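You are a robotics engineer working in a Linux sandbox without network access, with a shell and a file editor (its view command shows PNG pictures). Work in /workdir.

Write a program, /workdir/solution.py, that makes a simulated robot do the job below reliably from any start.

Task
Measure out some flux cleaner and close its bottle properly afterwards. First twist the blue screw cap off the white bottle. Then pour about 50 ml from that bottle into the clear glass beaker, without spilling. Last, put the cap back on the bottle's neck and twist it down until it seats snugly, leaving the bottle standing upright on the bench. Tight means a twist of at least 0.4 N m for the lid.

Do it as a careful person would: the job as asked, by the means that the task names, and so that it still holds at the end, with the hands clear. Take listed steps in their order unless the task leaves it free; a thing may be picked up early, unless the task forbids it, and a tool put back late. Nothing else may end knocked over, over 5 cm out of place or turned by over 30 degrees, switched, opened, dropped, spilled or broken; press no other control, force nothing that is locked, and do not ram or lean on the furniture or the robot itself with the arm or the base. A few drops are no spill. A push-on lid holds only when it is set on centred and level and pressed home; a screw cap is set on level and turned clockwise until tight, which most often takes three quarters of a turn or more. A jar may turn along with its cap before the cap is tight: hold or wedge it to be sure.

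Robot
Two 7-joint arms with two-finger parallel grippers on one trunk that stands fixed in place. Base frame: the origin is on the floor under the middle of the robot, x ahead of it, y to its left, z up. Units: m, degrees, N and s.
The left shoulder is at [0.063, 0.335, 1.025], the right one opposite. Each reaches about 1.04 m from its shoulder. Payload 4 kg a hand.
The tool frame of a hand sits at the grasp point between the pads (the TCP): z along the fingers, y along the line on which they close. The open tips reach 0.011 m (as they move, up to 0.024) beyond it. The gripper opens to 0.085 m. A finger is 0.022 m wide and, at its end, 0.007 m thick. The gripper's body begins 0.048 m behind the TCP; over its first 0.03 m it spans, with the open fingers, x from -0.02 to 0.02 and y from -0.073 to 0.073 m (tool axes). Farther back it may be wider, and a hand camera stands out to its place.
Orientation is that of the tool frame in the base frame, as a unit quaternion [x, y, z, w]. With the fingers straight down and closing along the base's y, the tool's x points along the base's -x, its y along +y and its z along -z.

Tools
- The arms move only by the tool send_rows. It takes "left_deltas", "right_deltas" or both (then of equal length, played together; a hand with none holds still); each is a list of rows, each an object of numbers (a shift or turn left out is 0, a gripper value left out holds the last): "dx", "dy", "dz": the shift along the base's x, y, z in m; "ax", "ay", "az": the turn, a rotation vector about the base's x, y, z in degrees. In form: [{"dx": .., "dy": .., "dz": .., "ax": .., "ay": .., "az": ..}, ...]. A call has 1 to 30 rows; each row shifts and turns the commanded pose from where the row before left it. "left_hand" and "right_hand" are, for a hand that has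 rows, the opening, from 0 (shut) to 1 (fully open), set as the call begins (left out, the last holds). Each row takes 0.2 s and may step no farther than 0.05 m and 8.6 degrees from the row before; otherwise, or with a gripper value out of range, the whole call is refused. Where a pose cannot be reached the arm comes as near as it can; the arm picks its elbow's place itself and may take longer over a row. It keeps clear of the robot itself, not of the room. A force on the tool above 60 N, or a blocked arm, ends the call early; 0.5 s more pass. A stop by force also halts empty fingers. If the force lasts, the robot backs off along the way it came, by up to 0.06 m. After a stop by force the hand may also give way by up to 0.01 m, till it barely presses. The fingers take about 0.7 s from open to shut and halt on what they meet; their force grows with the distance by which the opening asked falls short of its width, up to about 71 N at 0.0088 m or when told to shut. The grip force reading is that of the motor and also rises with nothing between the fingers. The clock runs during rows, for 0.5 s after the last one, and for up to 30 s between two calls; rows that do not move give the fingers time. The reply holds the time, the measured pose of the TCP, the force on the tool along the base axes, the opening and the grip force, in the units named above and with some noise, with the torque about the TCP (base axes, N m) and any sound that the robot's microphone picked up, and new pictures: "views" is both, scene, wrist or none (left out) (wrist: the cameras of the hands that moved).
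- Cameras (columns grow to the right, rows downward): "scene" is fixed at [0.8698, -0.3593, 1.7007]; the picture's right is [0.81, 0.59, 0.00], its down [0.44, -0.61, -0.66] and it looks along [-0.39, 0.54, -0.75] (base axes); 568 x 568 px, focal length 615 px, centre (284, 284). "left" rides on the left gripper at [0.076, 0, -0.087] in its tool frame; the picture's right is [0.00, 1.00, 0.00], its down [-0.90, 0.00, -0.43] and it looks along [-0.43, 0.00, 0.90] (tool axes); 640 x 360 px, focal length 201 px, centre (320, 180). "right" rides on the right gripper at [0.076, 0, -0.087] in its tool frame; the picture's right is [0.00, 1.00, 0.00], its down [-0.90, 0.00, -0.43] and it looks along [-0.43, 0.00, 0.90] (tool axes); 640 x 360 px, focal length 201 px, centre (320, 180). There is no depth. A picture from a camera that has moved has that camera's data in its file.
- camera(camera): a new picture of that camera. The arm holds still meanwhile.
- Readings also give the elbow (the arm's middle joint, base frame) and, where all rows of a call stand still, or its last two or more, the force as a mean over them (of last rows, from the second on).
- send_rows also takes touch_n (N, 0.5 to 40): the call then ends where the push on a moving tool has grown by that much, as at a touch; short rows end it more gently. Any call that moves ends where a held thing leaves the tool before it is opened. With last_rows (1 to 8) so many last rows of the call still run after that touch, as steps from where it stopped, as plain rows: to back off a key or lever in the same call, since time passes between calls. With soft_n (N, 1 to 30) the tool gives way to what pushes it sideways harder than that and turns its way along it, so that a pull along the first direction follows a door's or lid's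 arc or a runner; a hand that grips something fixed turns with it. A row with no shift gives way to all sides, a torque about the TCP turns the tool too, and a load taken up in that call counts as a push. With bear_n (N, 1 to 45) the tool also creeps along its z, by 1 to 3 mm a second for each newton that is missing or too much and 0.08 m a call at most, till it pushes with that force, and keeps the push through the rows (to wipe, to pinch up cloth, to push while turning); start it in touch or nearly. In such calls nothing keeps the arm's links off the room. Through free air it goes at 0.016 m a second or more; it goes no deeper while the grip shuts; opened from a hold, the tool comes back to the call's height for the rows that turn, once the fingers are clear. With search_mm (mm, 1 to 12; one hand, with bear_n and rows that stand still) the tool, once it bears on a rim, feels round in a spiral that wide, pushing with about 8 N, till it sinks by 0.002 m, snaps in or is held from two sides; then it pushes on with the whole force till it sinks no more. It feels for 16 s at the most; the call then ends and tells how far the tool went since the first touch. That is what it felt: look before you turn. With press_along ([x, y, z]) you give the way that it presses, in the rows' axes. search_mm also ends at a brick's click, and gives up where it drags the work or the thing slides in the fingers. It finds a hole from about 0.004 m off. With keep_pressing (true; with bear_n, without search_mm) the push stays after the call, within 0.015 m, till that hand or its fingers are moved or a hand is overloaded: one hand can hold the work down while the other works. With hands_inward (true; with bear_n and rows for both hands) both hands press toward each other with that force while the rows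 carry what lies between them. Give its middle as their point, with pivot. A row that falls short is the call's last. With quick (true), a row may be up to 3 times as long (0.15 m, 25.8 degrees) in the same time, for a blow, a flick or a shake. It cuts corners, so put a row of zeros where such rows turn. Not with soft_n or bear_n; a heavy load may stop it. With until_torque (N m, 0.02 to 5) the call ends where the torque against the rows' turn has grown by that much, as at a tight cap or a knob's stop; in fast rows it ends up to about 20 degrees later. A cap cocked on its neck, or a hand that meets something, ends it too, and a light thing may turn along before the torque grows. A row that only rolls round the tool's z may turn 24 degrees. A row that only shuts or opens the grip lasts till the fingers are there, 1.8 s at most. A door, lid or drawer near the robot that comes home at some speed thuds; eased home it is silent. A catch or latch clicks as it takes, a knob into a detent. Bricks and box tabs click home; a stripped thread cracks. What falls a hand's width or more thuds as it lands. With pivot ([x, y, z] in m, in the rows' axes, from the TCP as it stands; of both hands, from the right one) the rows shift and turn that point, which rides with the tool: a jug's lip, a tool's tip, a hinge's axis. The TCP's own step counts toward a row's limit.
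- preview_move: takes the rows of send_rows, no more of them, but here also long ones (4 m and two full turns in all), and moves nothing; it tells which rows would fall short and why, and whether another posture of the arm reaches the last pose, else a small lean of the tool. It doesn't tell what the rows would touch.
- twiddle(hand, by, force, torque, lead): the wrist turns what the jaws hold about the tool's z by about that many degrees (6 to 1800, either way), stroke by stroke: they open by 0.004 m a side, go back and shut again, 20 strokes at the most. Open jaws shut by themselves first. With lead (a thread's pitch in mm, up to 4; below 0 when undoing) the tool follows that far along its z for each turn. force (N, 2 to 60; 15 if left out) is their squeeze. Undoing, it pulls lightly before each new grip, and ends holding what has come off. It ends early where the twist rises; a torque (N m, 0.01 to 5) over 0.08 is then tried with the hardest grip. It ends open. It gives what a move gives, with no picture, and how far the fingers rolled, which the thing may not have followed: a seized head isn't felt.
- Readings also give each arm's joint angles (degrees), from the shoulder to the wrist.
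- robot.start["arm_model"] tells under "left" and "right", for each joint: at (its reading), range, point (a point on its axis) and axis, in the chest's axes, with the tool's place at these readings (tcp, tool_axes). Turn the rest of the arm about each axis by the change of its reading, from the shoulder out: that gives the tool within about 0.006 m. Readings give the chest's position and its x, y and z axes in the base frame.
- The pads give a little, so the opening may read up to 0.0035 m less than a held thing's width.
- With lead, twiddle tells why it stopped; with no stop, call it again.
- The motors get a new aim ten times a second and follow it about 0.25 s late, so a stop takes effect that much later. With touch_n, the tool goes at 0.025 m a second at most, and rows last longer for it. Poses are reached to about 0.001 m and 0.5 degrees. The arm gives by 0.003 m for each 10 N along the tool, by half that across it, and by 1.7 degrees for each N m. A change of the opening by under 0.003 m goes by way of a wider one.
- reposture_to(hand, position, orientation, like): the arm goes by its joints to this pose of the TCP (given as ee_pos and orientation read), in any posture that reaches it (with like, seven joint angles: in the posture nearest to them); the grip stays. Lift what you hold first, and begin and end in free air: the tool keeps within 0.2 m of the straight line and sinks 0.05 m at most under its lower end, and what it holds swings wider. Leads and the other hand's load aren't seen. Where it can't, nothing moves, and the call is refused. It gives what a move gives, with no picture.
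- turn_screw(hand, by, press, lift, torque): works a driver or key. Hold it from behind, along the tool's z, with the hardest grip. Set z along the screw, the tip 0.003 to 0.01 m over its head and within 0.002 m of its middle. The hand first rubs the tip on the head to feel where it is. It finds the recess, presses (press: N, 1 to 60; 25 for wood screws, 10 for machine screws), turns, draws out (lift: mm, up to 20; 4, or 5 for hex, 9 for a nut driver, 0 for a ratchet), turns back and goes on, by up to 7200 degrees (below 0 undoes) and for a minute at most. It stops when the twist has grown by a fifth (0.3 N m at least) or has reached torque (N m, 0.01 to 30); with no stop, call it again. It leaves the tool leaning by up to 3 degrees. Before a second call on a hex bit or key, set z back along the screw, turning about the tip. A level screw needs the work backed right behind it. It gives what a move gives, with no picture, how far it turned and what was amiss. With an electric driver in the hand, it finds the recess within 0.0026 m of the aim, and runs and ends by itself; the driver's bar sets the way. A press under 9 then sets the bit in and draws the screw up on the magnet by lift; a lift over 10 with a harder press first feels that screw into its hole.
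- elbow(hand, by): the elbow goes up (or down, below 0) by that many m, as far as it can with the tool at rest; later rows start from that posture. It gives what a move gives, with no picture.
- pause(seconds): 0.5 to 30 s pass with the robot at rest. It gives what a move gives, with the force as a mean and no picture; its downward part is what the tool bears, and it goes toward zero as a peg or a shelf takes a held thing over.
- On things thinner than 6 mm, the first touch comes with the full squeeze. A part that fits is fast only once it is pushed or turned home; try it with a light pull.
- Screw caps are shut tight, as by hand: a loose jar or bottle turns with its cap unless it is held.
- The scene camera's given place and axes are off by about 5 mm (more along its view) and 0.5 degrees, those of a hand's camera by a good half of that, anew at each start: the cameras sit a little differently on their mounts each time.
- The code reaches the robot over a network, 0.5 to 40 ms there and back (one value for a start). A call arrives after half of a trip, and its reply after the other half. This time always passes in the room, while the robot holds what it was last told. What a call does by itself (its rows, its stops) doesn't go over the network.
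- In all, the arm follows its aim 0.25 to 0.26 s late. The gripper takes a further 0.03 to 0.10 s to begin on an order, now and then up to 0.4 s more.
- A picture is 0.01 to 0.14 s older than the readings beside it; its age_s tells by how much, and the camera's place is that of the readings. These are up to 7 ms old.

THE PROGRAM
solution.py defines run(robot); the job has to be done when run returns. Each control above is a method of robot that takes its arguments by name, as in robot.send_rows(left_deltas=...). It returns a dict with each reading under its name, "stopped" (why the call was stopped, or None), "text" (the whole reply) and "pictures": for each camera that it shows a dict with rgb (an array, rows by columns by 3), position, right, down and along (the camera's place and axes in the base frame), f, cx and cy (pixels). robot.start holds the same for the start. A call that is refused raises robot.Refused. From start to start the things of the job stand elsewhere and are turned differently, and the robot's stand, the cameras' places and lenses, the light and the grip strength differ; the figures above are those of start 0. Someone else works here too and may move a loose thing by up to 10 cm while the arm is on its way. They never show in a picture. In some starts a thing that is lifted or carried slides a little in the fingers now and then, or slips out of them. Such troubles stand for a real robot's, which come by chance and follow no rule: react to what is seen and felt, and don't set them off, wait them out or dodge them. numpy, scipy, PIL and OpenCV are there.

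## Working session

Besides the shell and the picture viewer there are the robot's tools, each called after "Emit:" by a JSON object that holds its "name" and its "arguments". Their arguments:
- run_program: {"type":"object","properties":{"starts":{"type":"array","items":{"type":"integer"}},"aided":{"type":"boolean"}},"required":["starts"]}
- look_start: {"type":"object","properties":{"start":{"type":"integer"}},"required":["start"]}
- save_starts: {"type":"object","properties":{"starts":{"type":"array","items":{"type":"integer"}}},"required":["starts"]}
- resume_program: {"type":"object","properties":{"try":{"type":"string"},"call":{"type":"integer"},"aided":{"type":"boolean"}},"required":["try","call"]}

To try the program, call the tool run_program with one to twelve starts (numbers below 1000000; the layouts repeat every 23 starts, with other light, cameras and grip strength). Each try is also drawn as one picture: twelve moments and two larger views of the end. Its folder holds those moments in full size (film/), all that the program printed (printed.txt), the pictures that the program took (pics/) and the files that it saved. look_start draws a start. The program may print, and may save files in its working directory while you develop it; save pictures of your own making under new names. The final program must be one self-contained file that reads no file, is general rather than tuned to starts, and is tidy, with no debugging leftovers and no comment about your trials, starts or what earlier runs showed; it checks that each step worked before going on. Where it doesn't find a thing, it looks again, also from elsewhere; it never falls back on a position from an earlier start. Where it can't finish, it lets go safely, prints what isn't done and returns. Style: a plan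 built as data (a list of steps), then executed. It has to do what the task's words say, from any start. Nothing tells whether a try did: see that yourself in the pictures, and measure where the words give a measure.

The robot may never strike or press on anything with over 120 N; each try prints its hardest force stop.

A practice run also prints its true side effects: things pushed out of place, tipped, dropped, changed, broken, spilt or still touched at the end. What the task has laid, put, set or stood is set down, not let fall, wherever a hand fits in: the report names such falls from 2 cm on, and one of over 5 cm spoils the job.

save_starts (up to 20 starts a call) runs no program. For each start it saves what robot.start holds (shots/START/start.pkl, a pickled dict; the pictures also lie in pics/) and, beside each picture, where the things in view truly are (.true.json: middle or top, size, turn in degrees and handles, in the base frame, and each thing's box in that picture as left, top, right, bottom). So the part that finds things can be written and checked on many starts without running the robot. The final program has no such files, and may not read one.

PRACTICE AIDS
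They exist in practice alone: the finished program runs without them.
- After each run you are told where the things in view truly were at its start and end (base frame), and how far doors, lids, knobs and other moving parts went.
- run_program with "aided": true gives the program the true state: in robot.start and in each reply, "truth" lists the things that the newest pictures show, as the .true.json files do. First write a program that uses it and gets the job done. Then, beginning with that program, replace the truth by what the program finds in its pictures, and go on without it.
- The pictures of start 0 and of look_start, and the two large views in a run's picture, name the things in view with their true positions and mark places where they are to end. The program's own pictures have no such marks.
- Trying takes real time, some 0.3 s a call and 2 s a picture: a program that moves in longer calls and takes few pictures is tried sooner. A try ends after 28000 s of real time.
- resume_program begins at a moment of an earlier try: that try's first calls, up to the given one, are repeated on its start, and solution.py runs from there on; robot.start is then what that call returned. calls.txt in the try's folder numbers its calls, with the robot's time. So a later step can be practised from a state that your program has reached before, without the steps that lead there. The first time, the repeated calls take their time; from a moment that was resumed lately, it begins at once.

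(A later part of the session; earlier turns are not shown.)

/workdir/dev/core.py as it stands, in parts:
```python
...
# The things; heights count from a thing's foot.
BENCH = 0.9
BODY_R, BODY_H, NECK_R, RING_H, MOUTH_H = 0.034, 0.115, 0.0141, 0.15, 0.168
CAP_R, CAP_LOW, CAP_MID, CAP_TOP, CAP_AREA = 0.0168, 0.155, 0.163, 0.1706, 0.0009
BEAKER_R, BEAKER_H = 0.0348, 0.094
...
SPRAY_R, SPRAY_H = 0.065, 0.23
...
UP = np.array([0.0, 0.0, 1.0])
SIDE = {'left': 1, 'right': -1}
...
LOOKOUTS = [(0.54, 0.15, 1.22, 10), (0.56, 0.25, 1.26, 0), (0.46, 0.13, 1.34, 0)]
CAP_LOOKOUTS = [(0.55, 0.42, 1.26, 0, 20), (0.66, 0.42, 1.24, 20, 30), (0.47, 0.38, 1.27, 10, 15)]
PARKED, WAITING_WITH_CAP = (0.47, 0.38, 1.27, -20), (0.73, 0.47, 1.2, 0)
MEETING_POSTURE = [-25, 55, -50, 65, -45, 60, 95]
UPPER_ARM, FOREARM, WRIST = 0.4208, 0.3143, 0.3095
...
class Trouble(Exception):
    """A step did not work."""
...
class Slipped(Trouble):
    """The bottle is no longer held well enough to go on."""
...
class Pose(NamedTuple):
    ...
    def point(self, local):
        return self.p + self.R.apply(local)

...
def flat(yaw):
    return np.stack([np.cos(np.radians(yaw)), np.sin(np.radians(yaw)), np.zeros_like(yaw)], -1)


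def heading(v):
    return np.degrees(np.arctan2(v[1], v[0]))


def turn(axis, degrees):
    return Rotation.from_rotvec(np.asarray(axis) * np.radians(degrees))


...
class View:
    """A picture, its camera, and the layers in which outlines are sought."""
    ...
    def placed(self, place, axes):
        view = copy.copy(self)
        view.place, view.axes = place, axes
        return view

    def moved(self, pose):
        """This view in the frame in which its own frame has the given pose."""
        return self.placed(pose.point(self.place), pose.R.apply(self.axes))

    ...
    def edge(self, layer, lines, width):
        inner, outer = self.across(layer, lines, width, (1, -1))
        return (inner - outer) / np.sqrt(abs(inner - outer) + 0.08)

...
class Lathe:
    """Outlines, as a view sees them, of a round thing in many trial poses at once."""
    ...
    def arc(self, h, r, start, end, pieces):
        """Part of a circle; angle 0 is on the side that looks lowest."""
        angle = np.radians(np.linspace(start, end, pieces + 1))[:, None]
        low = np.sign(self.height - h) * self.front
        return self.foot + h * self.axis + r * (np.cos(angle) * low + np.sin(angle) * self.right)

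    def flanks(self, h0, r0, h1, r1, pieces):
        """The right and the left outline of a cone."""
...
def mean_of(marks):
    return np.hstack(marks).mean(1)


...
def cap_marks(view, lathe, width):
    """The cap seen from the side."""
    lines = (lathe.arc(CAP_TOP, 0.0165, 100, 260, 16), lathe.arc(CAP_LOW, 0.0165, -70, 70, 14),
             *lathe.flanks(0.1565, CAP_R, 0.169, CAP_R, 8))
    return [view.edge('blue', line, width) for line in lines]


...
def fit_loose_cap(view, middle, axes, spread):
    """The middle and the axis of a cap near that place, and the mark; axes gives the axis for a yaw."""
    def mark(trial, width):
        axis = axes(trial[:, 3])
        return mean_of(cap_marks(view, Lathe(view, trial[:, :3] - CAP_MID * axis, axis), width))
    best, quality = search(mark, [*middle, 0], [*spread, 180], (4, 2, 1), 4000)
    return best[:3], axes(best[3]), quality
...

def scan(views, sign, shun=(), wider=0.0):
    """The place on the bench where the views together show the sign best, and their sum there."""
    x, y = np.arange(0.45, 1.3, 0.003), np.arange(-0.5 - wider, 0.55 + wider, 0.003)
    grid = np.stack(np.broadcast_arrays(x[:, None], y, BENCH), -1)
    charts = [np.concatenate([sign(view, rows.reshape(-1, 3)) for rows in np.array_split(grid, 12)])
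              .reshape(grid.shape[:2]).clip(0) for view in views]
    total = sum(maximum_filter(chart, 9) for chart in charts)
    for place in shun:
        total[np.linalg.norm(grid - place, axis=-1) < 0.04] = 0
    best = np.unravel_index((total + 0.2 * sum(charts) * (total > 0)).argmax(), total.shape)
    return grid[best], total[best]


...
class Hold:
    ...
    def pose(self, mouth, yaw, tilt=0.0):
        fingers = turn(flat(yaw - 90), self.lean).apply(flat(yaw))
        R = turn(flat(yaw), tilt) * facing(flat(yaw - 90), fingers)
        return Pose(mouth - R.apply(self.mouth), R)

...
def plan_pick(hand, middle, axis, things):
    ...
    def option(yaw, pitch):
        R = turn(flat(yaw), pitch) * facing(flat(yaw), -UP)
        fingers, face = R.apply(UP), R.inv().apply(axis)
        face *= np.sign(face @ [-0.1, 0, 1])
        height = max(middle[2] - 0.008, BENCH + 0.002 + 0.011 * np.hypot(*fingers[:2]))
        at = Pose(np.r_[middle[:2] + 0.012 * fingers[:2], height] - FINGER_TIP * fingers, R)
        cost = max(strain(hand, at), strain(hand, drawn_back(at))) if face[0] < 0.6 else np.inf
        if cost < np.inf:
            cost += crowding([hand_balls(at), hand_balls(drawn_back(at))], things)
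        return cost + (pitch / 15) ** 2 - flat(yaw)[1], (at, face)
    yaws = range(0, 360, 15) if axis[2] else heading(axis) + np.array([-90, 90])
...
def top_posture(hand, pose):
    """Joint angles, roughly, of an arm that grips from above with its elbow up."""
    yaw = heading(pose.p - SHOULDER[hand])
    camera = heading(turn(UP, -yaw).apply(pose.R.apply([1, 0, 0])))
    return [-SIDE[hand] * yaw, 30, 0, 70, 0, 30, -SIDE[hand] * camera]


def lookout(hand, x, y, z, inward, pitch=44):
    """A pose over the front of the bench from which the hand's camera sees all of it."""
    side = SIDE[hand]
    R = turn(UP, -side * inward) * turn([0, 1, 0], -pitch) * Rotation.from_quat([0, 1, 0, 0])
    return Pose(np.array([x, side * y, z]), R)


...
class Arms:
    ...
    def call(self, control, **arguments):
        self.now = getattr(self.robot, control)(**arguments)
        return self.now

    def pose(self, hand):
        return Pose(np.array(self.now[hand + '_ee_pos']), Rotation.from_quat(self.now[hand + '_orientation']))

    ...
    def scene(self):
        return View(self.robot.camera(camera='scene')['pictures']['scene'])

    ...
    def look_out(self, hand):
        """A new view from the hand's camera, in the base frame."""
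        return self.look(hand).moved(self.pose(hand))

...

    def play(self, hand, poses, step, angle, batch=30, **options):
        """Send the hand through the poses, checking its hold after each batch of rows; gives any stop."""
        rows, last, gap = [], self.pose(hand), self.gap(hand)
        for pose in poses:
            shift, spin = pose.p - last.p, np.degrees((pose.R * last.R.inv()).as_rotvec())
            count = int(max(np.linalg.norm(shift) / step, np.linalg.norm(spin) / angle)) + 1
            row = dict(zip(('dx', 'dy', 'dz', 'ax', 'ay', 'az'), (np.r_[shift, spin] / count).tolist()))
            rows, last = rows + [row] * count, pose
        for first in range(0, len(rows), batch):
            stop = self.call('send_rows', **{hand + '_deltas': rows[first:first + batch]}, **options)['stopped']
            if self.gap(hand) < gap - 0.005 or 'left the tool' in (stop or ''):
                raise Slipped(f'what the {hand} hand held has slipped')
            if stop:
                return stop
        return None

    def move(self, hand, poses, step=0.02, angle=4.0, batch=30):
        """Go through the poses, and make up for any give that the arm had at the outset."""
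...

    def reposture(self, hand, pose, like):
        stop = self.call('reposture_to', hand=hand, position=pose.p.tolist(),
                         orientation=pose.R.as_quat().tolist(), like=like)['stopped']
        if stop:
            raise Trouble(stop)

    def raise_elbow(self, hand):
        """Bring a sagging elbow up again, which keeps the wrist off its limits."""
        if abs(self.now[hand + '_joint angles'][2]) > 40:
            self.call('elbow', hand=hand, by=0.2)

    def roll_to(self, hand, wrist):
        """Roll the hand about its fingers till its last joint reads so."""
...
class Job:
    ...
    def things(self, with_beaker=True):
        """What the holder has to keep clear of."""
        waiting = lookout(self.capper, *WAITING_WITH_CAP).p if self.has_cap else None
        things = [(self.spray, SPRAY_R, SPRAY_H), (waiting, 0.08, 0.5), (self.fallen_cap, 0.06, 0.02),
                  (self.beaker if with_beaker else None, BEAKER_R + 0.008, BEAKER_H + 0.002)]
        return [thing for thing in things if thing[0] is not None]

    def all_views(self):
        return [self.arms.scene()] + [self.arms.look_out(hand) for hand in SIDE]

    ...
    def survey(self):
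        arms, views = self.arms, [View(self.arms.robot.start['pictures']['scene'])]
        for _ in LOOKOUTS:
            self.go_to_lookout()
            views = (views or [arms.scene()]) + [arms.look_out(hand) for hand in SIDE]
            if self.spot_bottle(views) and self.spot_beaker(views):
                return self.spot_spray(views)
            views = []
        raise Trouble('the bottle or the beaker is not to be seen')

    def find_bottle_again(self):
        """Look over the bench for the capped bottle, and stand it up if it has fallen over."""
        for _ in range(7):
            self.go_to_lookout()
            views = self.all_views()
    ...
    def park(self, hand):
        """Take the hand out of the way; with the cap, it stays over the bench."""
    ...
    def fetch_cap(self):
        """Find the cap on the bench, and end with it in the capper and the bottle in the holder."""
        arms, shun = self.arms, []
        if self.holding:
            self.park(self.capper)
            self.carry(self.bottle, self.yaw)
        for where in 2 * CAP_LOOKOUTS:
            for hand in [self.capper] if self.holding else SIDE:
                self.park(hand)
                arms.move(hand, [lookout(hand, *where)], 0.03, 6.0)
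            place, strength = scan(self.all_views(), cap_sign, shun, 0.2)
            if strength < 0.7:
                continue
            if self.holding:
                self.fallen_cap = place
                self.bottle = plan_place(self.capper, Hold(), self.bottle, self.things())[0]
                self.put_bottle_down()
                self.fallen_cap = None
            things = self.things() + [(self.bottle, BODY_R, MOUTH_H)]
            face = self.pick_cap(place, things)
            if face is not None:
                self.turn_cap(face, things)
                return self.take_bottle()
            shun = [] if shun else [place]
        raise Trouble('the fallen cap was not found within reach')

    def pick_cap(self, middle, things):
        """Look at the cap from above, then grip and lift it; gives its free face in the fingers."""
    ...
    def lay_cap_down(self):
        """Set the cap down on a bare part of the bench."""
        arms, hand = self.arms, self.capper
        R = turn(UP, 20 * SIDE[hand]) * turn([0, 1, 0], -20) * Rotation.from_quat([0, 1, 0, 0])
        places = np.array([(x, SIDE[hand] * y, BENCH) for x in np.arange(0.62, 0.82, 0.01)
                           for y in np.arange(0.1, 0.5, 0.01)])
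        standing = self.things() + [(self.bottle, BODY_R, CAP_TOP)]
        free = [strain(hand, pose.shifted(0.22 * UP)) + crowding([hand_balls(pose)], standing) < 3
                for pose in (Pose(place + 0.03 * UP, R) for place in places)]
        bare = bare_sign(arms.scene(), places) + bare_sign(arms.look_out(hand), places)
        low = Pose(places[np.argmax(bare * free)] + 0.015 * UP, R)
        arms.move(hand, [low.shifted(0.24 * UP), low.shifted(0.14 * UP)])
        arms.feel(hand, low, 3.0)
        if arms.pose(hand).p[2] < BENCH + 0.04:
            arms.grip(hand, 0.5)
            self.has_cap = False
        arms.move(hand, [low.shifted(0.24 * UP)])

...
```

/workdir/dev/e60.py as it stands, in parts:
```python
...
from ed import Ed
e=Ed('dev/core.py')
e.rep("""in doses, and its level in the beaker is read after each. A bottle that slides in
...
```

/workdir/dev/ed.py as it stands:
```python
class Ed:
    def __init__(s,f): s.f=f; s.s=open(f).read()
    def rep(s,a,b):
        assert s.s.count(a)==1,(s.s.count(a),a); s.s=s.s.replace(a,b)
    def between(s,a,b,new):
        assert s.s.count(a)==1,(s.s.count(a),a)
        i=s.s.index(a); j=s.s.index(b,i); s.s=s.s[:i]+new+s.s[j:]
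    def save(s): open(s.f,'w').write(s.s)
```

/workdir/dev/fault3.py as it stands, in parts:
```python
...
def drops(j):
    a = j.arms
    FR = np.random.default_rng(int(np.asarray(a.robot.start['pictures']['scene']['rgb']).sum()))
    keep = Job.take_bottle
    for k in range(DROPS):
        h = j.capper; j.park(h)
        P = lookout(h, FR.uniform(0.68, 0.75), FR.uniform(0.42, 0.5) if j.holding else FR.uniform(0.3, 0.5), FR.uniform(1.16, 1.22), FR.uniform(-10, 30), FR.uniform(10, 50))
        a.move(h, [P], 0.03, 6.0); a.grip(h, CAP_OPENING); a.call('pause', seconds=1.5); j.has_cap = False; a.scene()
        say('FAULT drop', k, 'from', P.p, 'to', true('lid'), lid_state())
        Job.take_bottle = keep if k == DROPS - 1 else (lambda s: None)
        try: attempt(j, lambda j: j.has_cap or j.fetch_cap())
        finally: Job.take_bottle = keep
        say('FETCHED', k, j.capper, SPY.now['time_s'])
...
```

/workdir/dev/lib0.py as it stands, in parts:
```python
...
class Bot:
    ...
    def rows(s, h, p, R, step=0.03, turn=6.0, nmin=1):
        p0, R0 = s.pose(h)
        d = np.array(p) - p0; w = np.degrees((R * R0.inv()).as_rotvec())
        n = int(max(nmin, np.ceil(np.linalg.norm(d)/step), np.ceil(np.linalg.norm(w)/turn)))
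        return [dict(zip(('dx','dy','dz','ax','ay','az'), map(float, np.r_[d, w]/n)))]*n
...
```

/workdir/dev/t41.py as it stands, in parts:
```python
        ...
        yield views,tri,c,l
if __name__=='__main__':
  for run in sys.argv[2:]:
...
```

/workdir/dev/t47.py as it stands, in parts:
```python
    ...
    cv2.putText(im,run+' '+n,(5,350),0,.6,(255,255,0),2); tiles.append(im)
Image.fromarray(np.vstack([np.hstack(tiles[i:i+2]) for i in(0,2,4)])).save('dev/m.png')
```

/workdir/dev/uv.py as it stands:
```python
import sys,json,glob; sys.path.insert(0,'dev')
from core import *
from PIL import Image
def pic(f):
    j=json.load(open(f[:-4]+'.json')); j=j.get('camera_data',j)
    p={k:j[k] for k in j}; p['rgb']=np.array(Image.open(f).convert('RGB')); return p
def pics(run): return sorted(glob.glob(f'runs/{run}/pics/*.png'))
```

Emit:
{"name": "run_program", "arguments": {"starts": [2,9,13], "aided": true}}

```text
start 2: the program ran to its end; ended at 271 s after 138 calls; force stops 0; side effects: wash/cap is still touched; picture: runs/031_start2/film.png
truly, at the start (base frame, m): flux cleaner bottle middle [0.763, 0.131, 0.984], turned -114.0 degrees; lab beaker middle [0.779, -0.07, 0.947], turned -132.0 degrees
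truly, at the end (base frame, m): flux cleaner bottle middle [0.765, 0.132, 0.984], turned -121.0 degrees; lab beaker middle [0.779, -0.07, 0.947], turned -132.0 degrees; lid middle [0.692, -0.193, 1.169], turned -108.0 degrees; steel parts dish middle [0.731, -0.27, 0.921], turned -90.0 degrees; marker pen middle [0.72, -0.5, 0.909], turned -70.0 degrees; lot card middle [0.71, 0.43, 0.9], turned -88.0 degrees
truly, parts that move: flux cleaner spray bottle trigger turns from 0 (shut) to 20 (open) degrees: -0 at the start, -0 to -0 on the way, -0 at the end; left side bench drawer slides from 0 (shut) to 415 (open) mm: 0 at the start, 0 to 0 on the way, 0 at the end; right side bench drawer slides from 0 (shut) to 415 (open) mm: 0 at the start, 0 to 0 on the way, 0 at the end; desk fan vanes turns from 0 (shut) to 180 (open) degrees: 0 at the start, 0 to 0 on the way, 0 at the end; parts scale tare button slides from 0 (shut) to 2 (open) mm: -0 at the start, -0 to -0 on the way, -0 at the end; desk fan speed dial turns from 0 (shut) to 120 (open) degrees: 0 at the start, 0 to 0 on the way, 0 at the end
Not done: drops (it found no way there; nothing moved).
Not done: screw the cap back on (an earlier step failed).
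Not done: stand the bottle on the bench (an earlier step failed).
Not done: clear the hands (the right hand fell short of its pose).

start 9: the program ran to its end; ended at 215 s after 112 calls; force stops 0; side effects: wash/cap is still touched; picture: runs/031_start9/film.png
truly, at the start (base frame, m): flux cleaner bottle middle [0.84, 0.088, 0.984], turned 135.0 degrees; lab beaker middle [0.957, -0.022, 0.947], turned -124.0 degrees; lot card middle [0.56, 0.37, 0.9], turned -93.0 degrees; marker pen middle [0.57, -0.4, 0.909], turned -70.0 degrees
truly, at the end (base frame, m): flux cleaner bottle middle [0.84, 0.088, 0.984], turned 134.0 degrees; lab beaker middle [0.957, -0.022, 0.947], turned -124.0 degrees; lid middle [0.66, 0.197, 1.134], turned -164.0 degrees; lot card middle [0.56, 0.37, 0.9], turned -93.0 degrees; ink pad middle [0.79, 0.4, 0.908], turned -90.0 degrees; marker pen middle [0.57, -0.4, 0.909], turned -70.0 degrees; flux cleaner spray bottle trigger middle [1.055, 0.241, 1.08], turned to -0.0 degrees (shut 0.0, open 20.0); rubber stamp middle [0.76, 0.53, 0.939], turned -90.0 degrees; lot card middle [0.56, 0.53, 0.9], turned -88.0 degrees; flux cleaner spray bottle middle [1.055, 0.21, 1.012], turned -90.0 degrees; steel parts dish middle [0.755, -0.17, 0.921], turned -90.0 degrees
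truly, parts that move: flux cleaner spray bottle trigger turns from 0 (shut) to 20 (open) degrees: -0 at the start, -0 to -0 on the way, -0 at the end; parts scale tare button slides from 0 (shut) to 2 (open) mm: -0 at the start, -0 to -0 on the way, -0 at the end
Not done: drops (an earlier step failed).
Not done: screw the cap back on (it found no way there; nothing moved).
Not done: stand the bottle on the bench (an earlier step failed).
Not done: clear the hands (the left hand fell short of its pose).

start 13: the program ran to its end; ended at 215 s after 107 calls; force stops 0; side effects: none; picture: runs/031_start13/film.png
truly, at the start (base frame, m): flux cleaner bottle middle [0.781, 0.057, 0.984], turned -114.0 degrees; lab beaker middle [0.951, -0.126, 0.947], turned 151.0 degrees
truly, at the end (base frame, m): flux cleaner bottle middle [0.78, 0.057, 0.984], turned -107.0 degrees; lab beaker middle [0.951, -0.126, 0.947], turned 151.0 degrees; lid middle [0.78, 0.057, 1.063], turned -16.0 degrees; steel parts dish middle [0.81, -0.081, 0.921], turned -90.0 degrees; lot card middle [0.76, 0.37, 0.9], turned -93.0 degrees
truly, parts that move: flux cleaner spray bottle trigger turns from 0 (shut) to 20 (open) degrees: -0 at the start, -0 to -0 on the way, -0 at the end; left side bench drawer slides from 0 (shut) to 415 (open) mm: 0 at the start, 0 to 0 on the way, 0 at the end; parts scale tare button slides from 0 (shut) to 2 (open) mm: -0 at the start, -0 to -0 on the way, -0 at the end
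Not done: drops (the left hand fell short of its pose).
```

```bash
cd /workdir && for s in 2 9 13; do echo == $s; awk '/take_cap_off\/twist/{f=1} f' runs/031_start$s/log.txt | grep -v "fit_held\|carry\|raise_elbow\|fit_standing" | cut -c1-330 | head -48; done
```

```text
== 2
55 121.7 take_cap_off/twist twiddle  lid IN HAND [ 0.3 -0.6 14.4] tilt 22; it has come off its thread and is still held ['fingers rolled: -391.0', 'strokes: 4']
67 135.7  send_rows   ['heard: thud, thud']
FAULT drop 0 from [ 0.73 -0.43  1.21] to [ 0.87 -0.43  0.91] {'centre': [0.872, -0.43, 0.908], 'yaw': -94.0, 'tilt': 180, 'foot_top_z': [0.9, 0.916]}
    87 scan cap_sign [924. 266.] err [ 52. 696.] strength 1.95
98 175.1 put_bottle_down/let_bottle_go pause  force [-0.08, -0.08, -2.57]  
99 177.1 put_bottle_down/let_bottle_go send_rows  stopped in row 7 (left hand): the force on the tool changed by as much as was asked; the commanded pose now lies on the row's line, as far along as the tool got 
100 179.7 put_bottle_down/let_bottle_go pause  force [0.15, -0.24, -0.21]  
    106 pick_cap None left gap 0.0532
    107 reposture left like [ 39.  -3.  12.  80.   1. 103. 153.] got [37.4, -15.6, 20.4, 93.2, 32.1, 66.2, 140.5]
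    116 scan cap_sign [ 879. -436.] err [ 7. -6.] strength 1.61
    119 reposture right like [  -7.   30.    0.   70.    0.   30. -173.] got [-9.5, 16.7, 1.4, 67.5, -10.3, 41.5, -164.0]
    122 fit_fallen_cap [ 875.37 -429.88  907.01] axis [0. 0. 1.] q 0.34 err [ 3.37  0.12 -0.99] {'centre': [0.872, -0.43, 0.908], 'yaw': -94.0, 'tilt': 180, 'foot_top_z': [0.9, 0.916]}
    124 reposture right like [  -7.   30.    0.   70.    0.   30. -173.] got [-6.8, 16.2, 4.5, 68.2, -11.5, 41.6, -164.1]
    127 fit_fallen_cap [ 875.53 -429.87  907.49] axis [0. 0. 1.] q 0.31 err [ 3.53  0.13 -0.51] {'centre': [0.872, -0.43, 0.908], 'yaw': -94.0, 'tilt': 180, 'foot_top_z': [0.9, 0.916]}
129 256.6 fetch_cap/pick_cap send_rows  lid IN HAND [ 8.3 -0.6 15.8] tilt 180;  
    131 pick_cap [ 0.5  -0.    0.87] right gap 0.0333
    131 plan_pass right middle [ 5.55 -0.   18.06] true [ 8.35  0.   15.95] face [ 0.5  -0.    0.87]
!!! TROUBLE 132 Trouble ('an earlier step failed',) [] [106.4, -36.4, 40.3, 94.3, 69.4, 100.8, 111.9] [-5.1, 16.0, 6.7, 68.7, -12.5, 41.3, -163.4]
!!! TROUBLE 132 Trouble ('an earlier step failed',) [] [106.4, -36.4, 40.3, 94.3, 69.4, 100.8, 111.9] [-5.1, 16.0, 6.7, 68.7, -12.5, 41.3, -163.4]
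!!! TROUBLE 137 FellShort ('the right hand fell short of its pose',) ['clear_hands', 'lay_cap_down'] [106.4, -36.4, 40.3, 94.3, 69.4, 100.8, 111.9] [46.2, 58.3, 123.4, 52.1, -83.1, 103.6, -175.5]
END 271.2
== 9
50 88.0 take_cap_off/twist twiddle  lid IN HAND [-1.1  0.4 16.9] tilt 22; it has come off its thread and is still held ['fingers rolled: -301.0', 'strokes: 3']
57 104.8 uncap/park send_rows  lid IN HAND [288.7 -11.1 125. ] tilt 176;  ['heard: thud']
!!! TROUBLE 57 Slipped ('what the left hand held has slipped',) ['uncap', 'park'] [-47.5, 32.3, -59.2, 64.6, 30.8, 52.6, 175.3] [22.7, 56.2, -33.5, 66.2, 30.0, -12.6, 22.7]
!!! TROUBLE 61 Trouble ('an earlier step failed',) [] [-120.8, 17.5, -143.3, 92.4, 40.2, 68.3, 135.4] [22.7, 56.2, -33.5, 66.2, 30.0, -12.6, 22.7]
    75 scan cap_sign [612. 455.] err [ 3. -5.] strength 2.00
85 142.7 put_bottle_down/let_bottle_go pause  force [-0.14, 0.02, -2.29]  
86 144.5 put_bottle_down/let_bottle_go send_rows  stopped in row 7 (right hand): the force on the tool changed by as much as was asked; the commanded pose now lies on the row's line, as far along as the tool got 
87 147.0 put_bottle_down/let_bottle_go pause  force [0.4, 0.17, -0.27]  
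    92 reposture right like [ 31.   4.  -0.  73.   0. 103. 148.] got [38.4, -15.9, 20.5, 93.6, 33.3, 66.3, 139.3]
    94 reposture left like [ -12.   30.    0.   70.    0.   30. -168.] got [-1.2, 1.2, 12.7, 87.6, -1.1, 66.3, -166.0]
    97 fit_fallen_cap [610.66 459.78 908.98] axis [0. 0. 1.] q 0.40 err [ 1.66 -0.22  0.98] {'centre': [0.609, 0.46, 0.908], 'yaw': -177.0, 'tilt': 179, 'foot_top_z': [0.9, 0.916]}
    99 reposture left like [ -13.   30.    0.   70.    0.   30. -167.] got [0.2, 1.1, 14.1, 87.8, -0.5, 66.1, -166.1]
    102 fit_fallen_cap [610.38 459.93 908.98] axis [0. 0. 1.] q 0.37 err [ 1.38 -0.07  0.98] {'centre': [0.609, 0.46, 0.908], 'yaw': -177.0, 'tilt': 179, 'foot_top_z': [0.9, 0.916]}
104 201.5 fetch_cap/pick_cap send_rows  lid IN HAND [ 0.8 -0.1 16. ] tilt 179;  
    105 pick_cap [-0. -0.  1.] left gap 0.033
    105 plan_pass left middle [-0.6   0.   15.01] true [ 0.87 -0.17 16.16] face [-0. -0.  1.]
!!! TROUBLE 106 Trouble ('an earlier step failed',) [] [1.5, 1.2, 16.0, 87.7, -1.0, 66.1, -165.6] [38.4, -15.8, 20.5, 93.6, 33.3, 66.3, 139.3]
!!! TROUBLE 111 FellShort ('the left hand fell short of its pose',) ['clear_hands', 'lay_cap_down'] [42.6, 63.8, 132.6, 53.5, -91.9, 117.6, -175.7] [38.4, -15.8, 20.5, 93.6, 33.3, 66.3, 139.3]
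END 215.3
== 13
52 91.8 take_cap_off/twist twiddle  lid IN HAND [-0.3  0.7 16.7] tilt 21; it has come off its thread and is still held ['fingers rolled: -301.0', 'strokes: 3']
!!! TROUBLE 63 FellShort ('the left hand fell short of its pose',) [] [-22.0, 52.2, -104.9, 21.1, 89.7, 109.7, 175.3] [22.2, 56.1, -32.9, 68.3, 27.3, -14.6, 25.2]
    66 present [0.68 0.3  1.14]
    67 bring_capper [-27.5, 51.2, -104.4, 44.7, 68.1, 103.9, 90.0]
    69 likeliest_spot [1.65 0.  ]
72 127.0 recap/set_cap_on send_rows  stopped in row 19 (left hand): the force on the tool changed by as much as was asked; the commanded pose now lies on the row's line, as far along as the tool got 
    74 see_cap lift 3.4 q 0.21 seat [ 0.84  0.41 19.7 ] cap [ 1.65  0.   16.34] true [-0.12 -0.23 16.27]
80 172.6 tighten/twist twiddle  the twist at the wrist rose to the torque asked for ['fingers rolled: 251.0', 'strokes: 4']
101 204.1 put_bottle_down/let_bottle_go pause  force [-0.12, -0.04, -2.58]  
102 206.0 put_bottle_down/let_bottle_go send_rows  stopped in row 7 (right hand): the force on the tool changed by as much as was asked; the commanded pose now lies on the row's line, as far along as the tool got 
103 208.5 put_bottle_down/let_bottle_go pause  force [0.17, 0.32, -0.02]  
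END 214.6
```

```bash
cd /workdir && cat dev/pk.py; ls runs/031_start2/*fetch* runs/031_start2/*pick* runs/031_start2/*all_views* runs/031_start9/*all_views* 2>/dev/null | tr '\n' ' '; cat > dev/t51.py <<'EOF'
import sys,glob,pickle; sys.path.insert(0,'dev')
from uv import *
def load(f):
    d=pickle.load(open(f,'rb')); c,p=next(iter(d['pics'].items())); v=View(p)
    if c in d['mounts']:
        P=Pose(np.array(d['now'][c+'_ee_pos']),Rotation.from_quat(d['now'][c+'_orientation'])); v=v.placed(*d['mounts'][c]).moved(P)
    return d,c,p,v
if __name__=='__main__':
    tiles=[]
    for f in sys.argv[1:]:
        d,c,p,v=load(f); im=np.zeros((400,640,3),np.uint8); r=np.asarray(p['rgb'])
        m=(v.layers['tint']>0.3); r=r.copy(); e=cv2.dilate(m.astype(np.uint8),np.ones((3,3)))>m; r[e]=(255,0,0)
        s=min(400/r.shape[0],640/r.shape[1]); r=cv2.resize(r,None,fx=s,fy=s); im[:r.shape[0],:r.shape[1]]=r[:400,:640]
        cv2.putText(im,f[-45:],(5,392),0,.5,(255,255,0),1); tiles.append(im)
    while len(tiles)%2: tiles.append(tiles[0]*0)
    Image.fromarray(np.vstack([np.hstack(tiles[i:i+2]) for i in range(0,len(tiles),2)])).save('dev/m.png')
EOF
python dev/t51.py $(ls runs/031_start2/p08[0-9]*.pkl | head -3) $(ls runs/031_start2/p12[27]*.pkl) $(ls runs/031_start9/p102*.pkl)
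```

```text
import pickle, glob, sys, numpy as np, cv2
def get(run, tag, cam=None):
    out=[]
    for f in sorted(glob.glob(f'runs/{run}/p*_{tag}.pkl')):
        d=pickle.load(open(f,'rb'))
        for c,p in d['pics'].items():
            if cam in (None,c) or (cam=='H' and c==d['H']) or (cam=='C' and c not in (d['H'],'scene')):
                p=dict(p); p['cam']=c; p['d']=d; p['f_']=f; out.append(p)
    return out
def mont(ps, cols, w=440, f='dev/v.png', box=None):
    ims=[]
    for p in ps:
        im=p['rgb'] if box is None else p['rgb'][box[1]:box[3],box[0]:box[2]]
        s=w/im.shape[1]; im=cv2.resize(im,None,fx=s,fy=s,interpolation=cv2.INTER_AREA if s<1 else cv2.INTER_CUBIC)
        cv2.putText(im,p['f_'][9:-4].replace('start',''),(3,14),0,0.5,(255,255,0),1); ims.append(im)
    h=min(i.shape[0] for i in ims); ims=[i[:h,:w] for i in ims]
    while len(ims)%cols: ims.append(np.zeros_like(ims[0]))
    cv2.imwrite(f,np.vstack([np.hstack(ims[i:i+cols]) for i in range(0,len(ims),cols)])[...,::-1])
runs/031_start2/p016_beaker_has_moved-all_views.pkl runs/031_start2/p018_beaker_has_moved-all_views.pkl runs/031_start2/p020_beaker_has_moved-all_views.pkl runs/031_start2/p083_fetch_cap-all_views.pkl runs/031_start2/p083_fetch_cap-all_views.pkl runs/031_start2/p085_fetch_cap-all_views.pkl runs/031_start2/p085_fetch_cap-all_views.pkl runs/031_start2/p087_fetch_cap-all_views.pkl runs/031_start2/p087_fetch_cap-all_views.pkl runs/031_start2/p112_fetch_cap-all_views.pkl runs/031_start2/p112_fetch_cap-all_views.pkl runs/031_start2/p114_fetch_cap-all_views.pkl runs/031_start2/p114_fetch_cap-all_views.pkl runs/031_start2/p116_fetch_cap-all_views.pkl runs/031_start2/p116_fetch_cap-all_views.pkl runs/031_start2/p122_fetch_cap-pick_cap.pkl runs/031_start2/p122_fetch_cap-pick_cap.pkl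 runs/031_start2/p127_fetch_cap-pick_cap.pkl runs/031_start2/p127_fetch_cap-pick_cap.pkl runs/031_start9/p015_beaker_has_moved-all_views.pkl runs/031_start9/p017_beaker_has_moved-all_views.pkl runs/031_start9/p019_beaker_has_moved-all_views.pkl runs/031_start9/p071_fetch_cap-all_views.pkl runs/031_start9/p073_fetch_cap-all_views.pkl runs/031_start9/p075_fetch_cap-all_views.pkl 
```

View /workdir/dev/m.png

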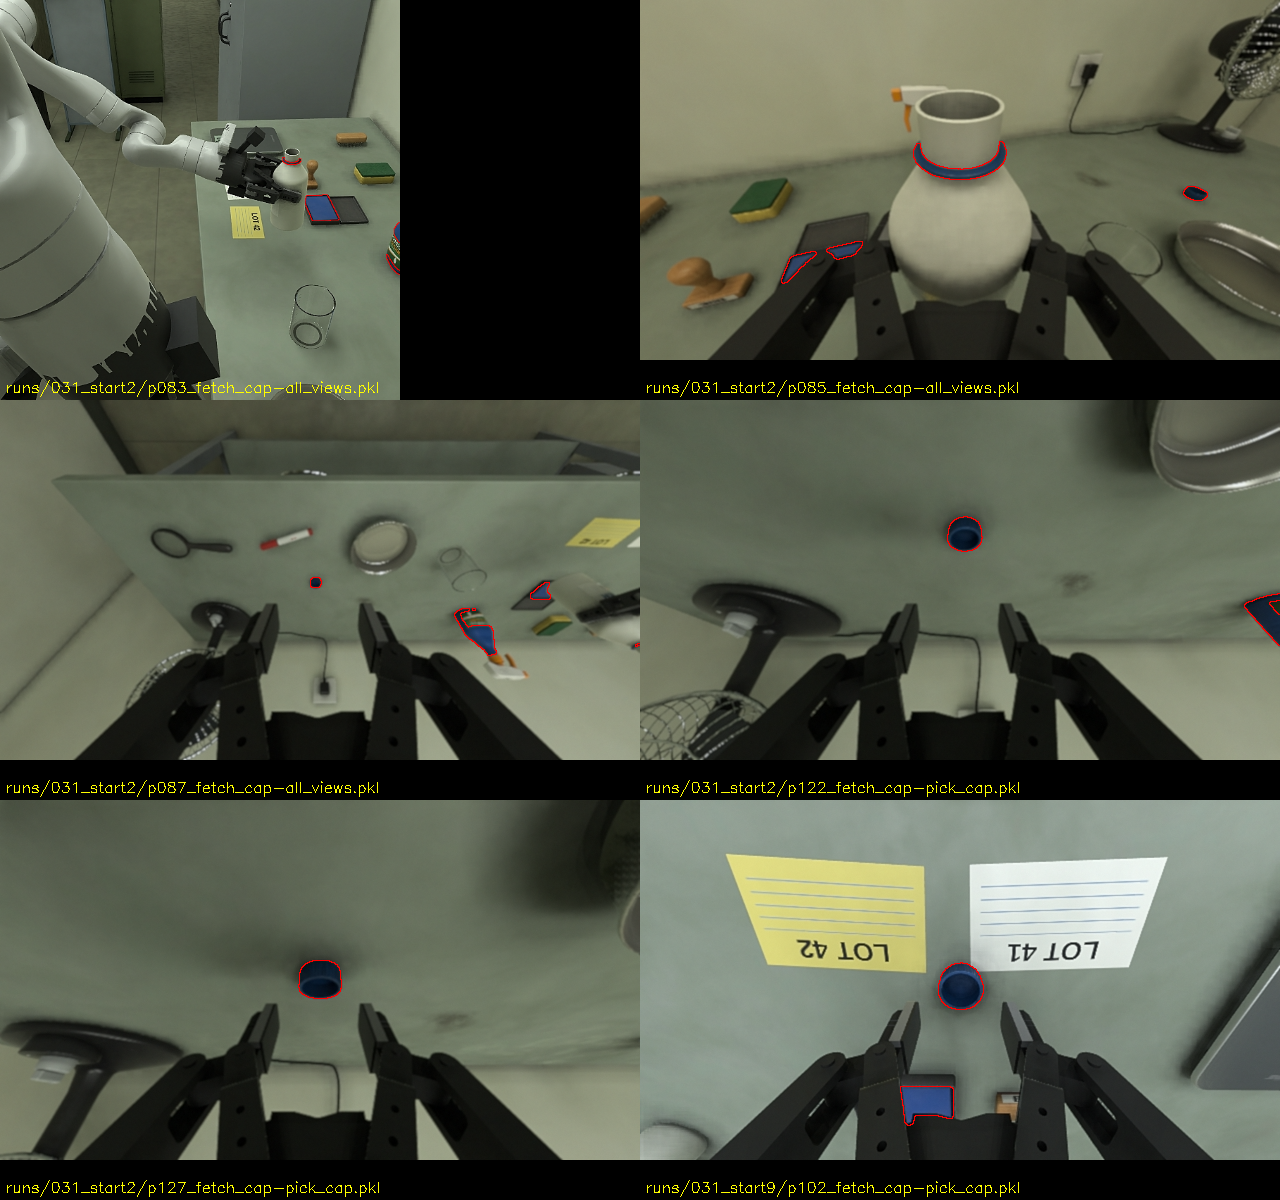

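```bash
cd /workdir && python - <<'EOF'
import sys; sys.path.insert(0,'dev')
from ed import Ed
e=Ed('dev/core.py')
e.rep("""CAP_LOOKOUTS = [(0.55, 0.42, 1.26, 0, 20), (0.66, 0.42, 1.24, 20, 30), (0.47, 0.38, 1.27, 10, 15)]
PARKED, WAITING_WITH_CAP = (0.47, 0.38, 1.27, -20), (0.73, 0.47, 1.2, 0)
""","""CAP_LOOKOUTS = [(0.55, 0.4, 1.25, -30, 20), (0.66, 0.44, 1.24, -35, 35), (0.47, 0.34, 1.29, -22, 20)]
PARKED, WAITING_WITH_CAP = (0.47, 0.38, 1.27, -20), (0.73, 0.49, 1.18, -40)
""")
e.rep("""BENCH = 0.9
""","""BENCH = 0.9
WORK_ZONE, CAP_ZONE = ((0.45, 1.3), (-0.5, 0.55)), ((0.42, 0.93), (-0.7, 0.7))
""")
e.rep("def scan(views, sign, shun=(), wider=0.0):","def scan(views, sign, shun=(), zone=WORK_ZONE):")
e.rep("    x, y = np.arange(0.45, 1.3, 0.003), np.arange(-0.5 - wider, 0.55 + wider, 0.003)\n","    x, y = (np.arange(*span, 0.003) for span in zone)\n")
e.rep("""        return mean_of(cap_marks(view, Lathe(view, trial[:, :3] - CAP_MID * axis, axis), width))
""","""        lathe = Lathe(view, trial[:, :3] - CAP_MID * axis, axis)
        ends = [view.edge('tint', lathe.arc(h, CAP_R, 0, 360, 32), width) for h in (CAP_LOW, CAP_TOP)]
        sides = [view.edge('tint', side, width) for side in lathe.flanks(CAP_LOW, CAP_R, CAP_TOP, CAP_R, 3)]
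        return mean_of([np.maximum(*ends)] + sides)
""")
e.rep("return cost + (pitch / 15) ** 2 - flat(yaw)[1], (at, face)","return cost + (pitch / 15) ** 2 + (top_posture(hand, at)[6] / 120) ** 4, (at, face)")
e.rep("""        waiting = lookout(self.capper, *WAITING_WITH_CAP).p if self.has_cap else None
        things = [(self.spray, SPRAY_R, SPRAY_H), (waiting, 0.08, 0.5), (self.fallen_cap, 0.06, 0.02),
""","""        waiting = lookout(self.capper, *WAITING_WITH_CAP).point([0.03, 0, -0.04]) if self.has_cap else None
        things = [(self.spray, SPRAY_R, SPRAY_H), (waiting, 0.085, 0.5), (self.fallen_cap, 0.06, 0.02),
""")
e.rep("""            for hand in [self.capper] if self.holding else SIDE:
                self.park(hand)
                arms.move(hand, [lookout(hand, *where)], 0.03, 6.0)
            place, strength = scan(self.all_views(), cap_sign, shun, 0.2)
""","""            views = []
            for hand in [self.capper] if self.holding else SIDE:
                self.park(hand)
                arms.move(hand, [lookout(hand, *where)], 0.03, 6.0)
                views.append(arms.look_out(hand))
            place, strength = scan(views + [arms.scene()], cap_sign, shun[-2:], CAP_ZONE)
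""")
e.rep("            shun = [] if shun else [place]\n","            shun.append(place)\n")
e.rep("""            stop = self.call('send_rows', **{hand + '_deltas': rows[first:first + batch]}, **options)['stopped']
            if self.gap(hand) < gap - 0.005 or 'left the tool' in (stop or ''):
                raise Slipped(f'what the {hand} hand held has slipped')
            if stop:
                return stop
        return None
""","""            self.call('send_rows', **{hand + '_deltas': rows[first:first + batch]}, **options)
            if self.why_stopped(hand, gap):
                break
        return self.now['stopped']
""")
e.rep('''    def play(self, hand''','''    def why_stopped(self, hand, gap):
        """What stopped the last move, if anything; the fingers had that gap before it."""
        if self.gap(hand) < gap - 0.005 or 'left the tool' in (self.now['stopped'] or ''):
            raise Slipped(f'what the {hand} hand held has slipped')
        return self.now['stopped']

    def play(self, hand''')
e.between("    def reposture(self, hand, pose, like):","    def raise_elbow",'''    def reposture(self, hand, pose, like):
        """Go to the pose by the joints or, where the arm finds no such way, in a straight line."""
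        gap = self.gap(hand)
        try:
            self.call('reposture_to', hand=hand, position=pose.p.tolist(),
                      orientation=pose.R.as_quat().tolist(), like=like)
        except self.robot.Refused:
            return self.move(hand, [pose])
        if self.why_stopped(hand, gap):
            raise Trouble(self.now['stopped'])

''')
e.rep("R = turn(UP, 20 * SIDE[hand]) * turn([0, 1, 0], -20) * Rotation.from_quat([0, 1, 0, 0])","R = lookout(hand, 0, 0, 0, -35, 20).R")
e.rep("""        arms, hand = self.arms, self.capper
        R = lookout""","""        arms, hand = self.arms, self.capper
        self.park(hand)
        R = lookout""")
e.save()
EOF
sed -i 's/FR.uniform(-10, 30), FR.uniform(10, 50)/FR.uniform(-55, -35), FR.uniform(28, 50)/; s/FR.uniform(1.16, 1.22)/FR.uniform(1.15, 1.2)/; s/FR.uniform(0.68, 0.75)/FR.uniform(0.68, 0.73)/' dev/fault3.py
cat > dev/t52.py <<'EOF'
import sys; sys.path.insert(0,'dev')
from t51 import *
for f in sorted(sum((glob.glob(f'runs/{r}_start*/p*-pick_cap.pkl') for r in sys.argv[1:]),[])):
    d,c,p,v=load(f); t=next((t for t in d['truth'] if t['name']=='lid'),None)
    if not t: continue
    m=np.array(t['centre']); fits=[fit_loose_cap(v,np.r_[m[:2],BENCH+h],ax,[.025,.025,.001]) for h,ax in ((.008,lambda y:UP),(CAP_R,flat))]
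    print(f[5:24],t['tilt'],' | '.join(f"{((a-m)*1000).round(1)} {heading(b):.0f} {q:.2f}" for a,b,q in fits))
EOF
python dev/t52.py 031; cat dev/core.py dev/hook.py dev/fault3.py > solution.py; python -c "import solution"; rm -f log.txt
```

```text
031_start2/p122_fet 180 [ 2.9 -0.1 -1. ] 0 0.50 | [-6.1  0.7  7.8] 158 0.44
031_start2/p127_fet 180 [ 3.6 -0.  -1. ] 0 0.51 | [-5.5  0.   7.8] -180 0.49
031_start9/p097_fet 179 [ 1.3 -0.2 -1. ] 0 0.54 | [-0.5 -0.2  7.9] 176 0.42
031_start9/p102_fet 179 [ 2.3 -0.  -1. ] 0 0.52 | [-3.3 -0.1  7.8] 180 0.40
```

Emit:
{"name": "run_program", "arguments": {"starts": [2,13,7], "aided": true}}

```text
start 2: the program ran to its end; ended at 294 s after 192 calls; force stops 0; side effects: marker was pushed out of place; picture: runs/032_start2/film.png
truly, at the start (base frame, m): flux cleaner bottle middle [0.763, 0.131, 0.984], turned -114.0 degrees; lab beaker middle [0.779, -0.07, 0.947], turned -132.0 degrees
truly, at the end (base frame, m): flux cleaner bottle middle [0.763, 0.134, 0.984], turned -121.0 degrees; lab beaker middle [0.779, -0.07, 0.947], turned -132.0 degrees; lot card middle [0.71, 0.27, 0.9], turned -93.0 degrees; flux cleaner spray bottle trigger middle [1.031, 0.141, 1.08], turned to -0.0 degrees (shut 0.0, open 20.0); ink pad middle [0.94, 0.3, 0.908], turned -90.0 degrees; lot card middle [0.71, 0.43, 0.9], turned -88.0 degrees; flux cleaner spray bottle middle [1.031, 0.11, 1.012], turned -90.0 degrees; rubber stamp middle [0.91, 0.43, 0.939], turned -90.0 degrees
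truly, parts that move: flux cleaner spray bottle trigger turns from 0 (shut) to 20 (open) degrees: -0 at the start, -0 to -0 on the way, -0 at the end; left side bench drawer slides from 0 (shut) to 415 (open) mm: 0 at the start, 0 to 0 on the way, 0 at the end; right side bench drawer slides from 0 (shut) to 415 (open) mm: 0 at the start, 0 to 0 on the way, 0 at the end; desk fan vanes turns from 0 (shut) to 180 (open) degrees: 0 at the start, 0 to 0 on the way, 0 at the end; desk fan speed dial turns from 0 (shut) to 120 (open) degrees: 0 at the start, 0 to 0 on the way, 0 at the end
Not done: drops (the fallen cap was not found within reach).
Not done: screw the cap back on (the fallen cap was not found within reach).

start 13: the program ran to its end; ended at 271 s after 142 calls; force stops 0; side effects: wash/cap is still touched; picture: runs/032_start13/film.png
truly, at the start (base frame, m): flux cleaner bottle middle [0.781, 0.057, 0.984], turned -114.0 degrees; lab beaker middle [0.951, -0.126, 0.947], turned 151.0 degrees
truly, at the end (base frame, m): flux cleaner bottle middle [0.781, 0.057, 0.984], turned -114.0 degrees; lab beaker middle [0.951, -0.126, 0.947], turned 151.0 degrees; lid middle [0.69, 0.0, 1.189], turned 177.0 degrees; steel parts dish middle [0.81, -0.081, 0.921], turned -90.0 degrees
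truly, parts that move: flux cleaner spray bottle trigger turns from 0 (shut) to 20 (open) degrees: -0 at the start, -0 to -0 on the way, -0 at the end; left side bench drawer slides from 0 (shut) to 415 (open) mm: 0 at the start, 0 to 0 on the way, 0 at the end; parts scale tare button slides from 0 (shut) to 2 (open) mm: -0 at the start, -0 to -0 on the way, -0 at the end
Not done: drops (the left hand fell short of its pose).
Not done: screw the cap back on (an earlier step failed).
Not done: stand the bottle on the bench (an earlier step failed).
Not done: clear the hands (the left hand fell short of its pose).

start 7: the program ran to its end; ended at 230 s after 152 calls; force stops 0; side effects: wash/cap on the floor; marker was pushed out of place; wash/cap was dropped, not set down; picture: runs/032_start7/film.png
truly, at the start (base frame, m): flux cleaner bottle middle [0.731, 0.2, 0.984], turned 114.0 degrees; lab beaker middle [0.909, 0.193, 0.947], turned -92.0 degrees; lid middle [0.731, 0.2, 1.063], turned 114.0 degrees
truly, at the end (base frame, m): flux cleaner bottle middle [0.731, 0.199, 0.984], turned 114.0 degrees; lab beaker middle [0.909, 0.193, 0.947], turned -92.0 degrees; lot card middle [0.71, 0.37, 0.9], turned -93.0 degrees; ink pad middle [0.94, 0.4, 0.908], turned -90.0 degrees; flux cleaner spray bottle trigger middle [1.06, 0.295, 1.08], turned to -0.0 degrees (shut 0.0, open 20.0); steel parts dish middle [0.76, -0.116, 0.921], turned -90.0 degrees; flux cleaner spray bottle middle [1.06, 0.264, 1.012], turned -90.0 degrees; rubber stamp middle [0.91, 0.53, 0.939], turned -90.0 degrees
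truly, parts that move: flux cleaner spray bottle trigger turns from 0 (shut) to 20 (open) degrees: -0 at the start, -0 to -0 on the way, -0 at the end; left side bench drawer slides from 0 (shut) to 415 (open) mm: 0 at the start, 0 to 0 on the way, 0 at the end; right side bench drawer slides from 0 (shut) to 415 (open) mm: 0 at the start, 0 to 0 on the way, 0 at the end; desk fan vanes turns from 0 (shut) to 180 (open) degrees: 0 at the start, 0 to 0 on the way, 0 at the end; desk fan speed dial turns from 0 (shut) to 120 (open) degrees: 0 at the start, 0 to 0 on the way, 0 at the end
Not done: drops (the fallen cap was not found within reach).
Not done: screw the cap back on (the fallen cap was not found within reach).
```

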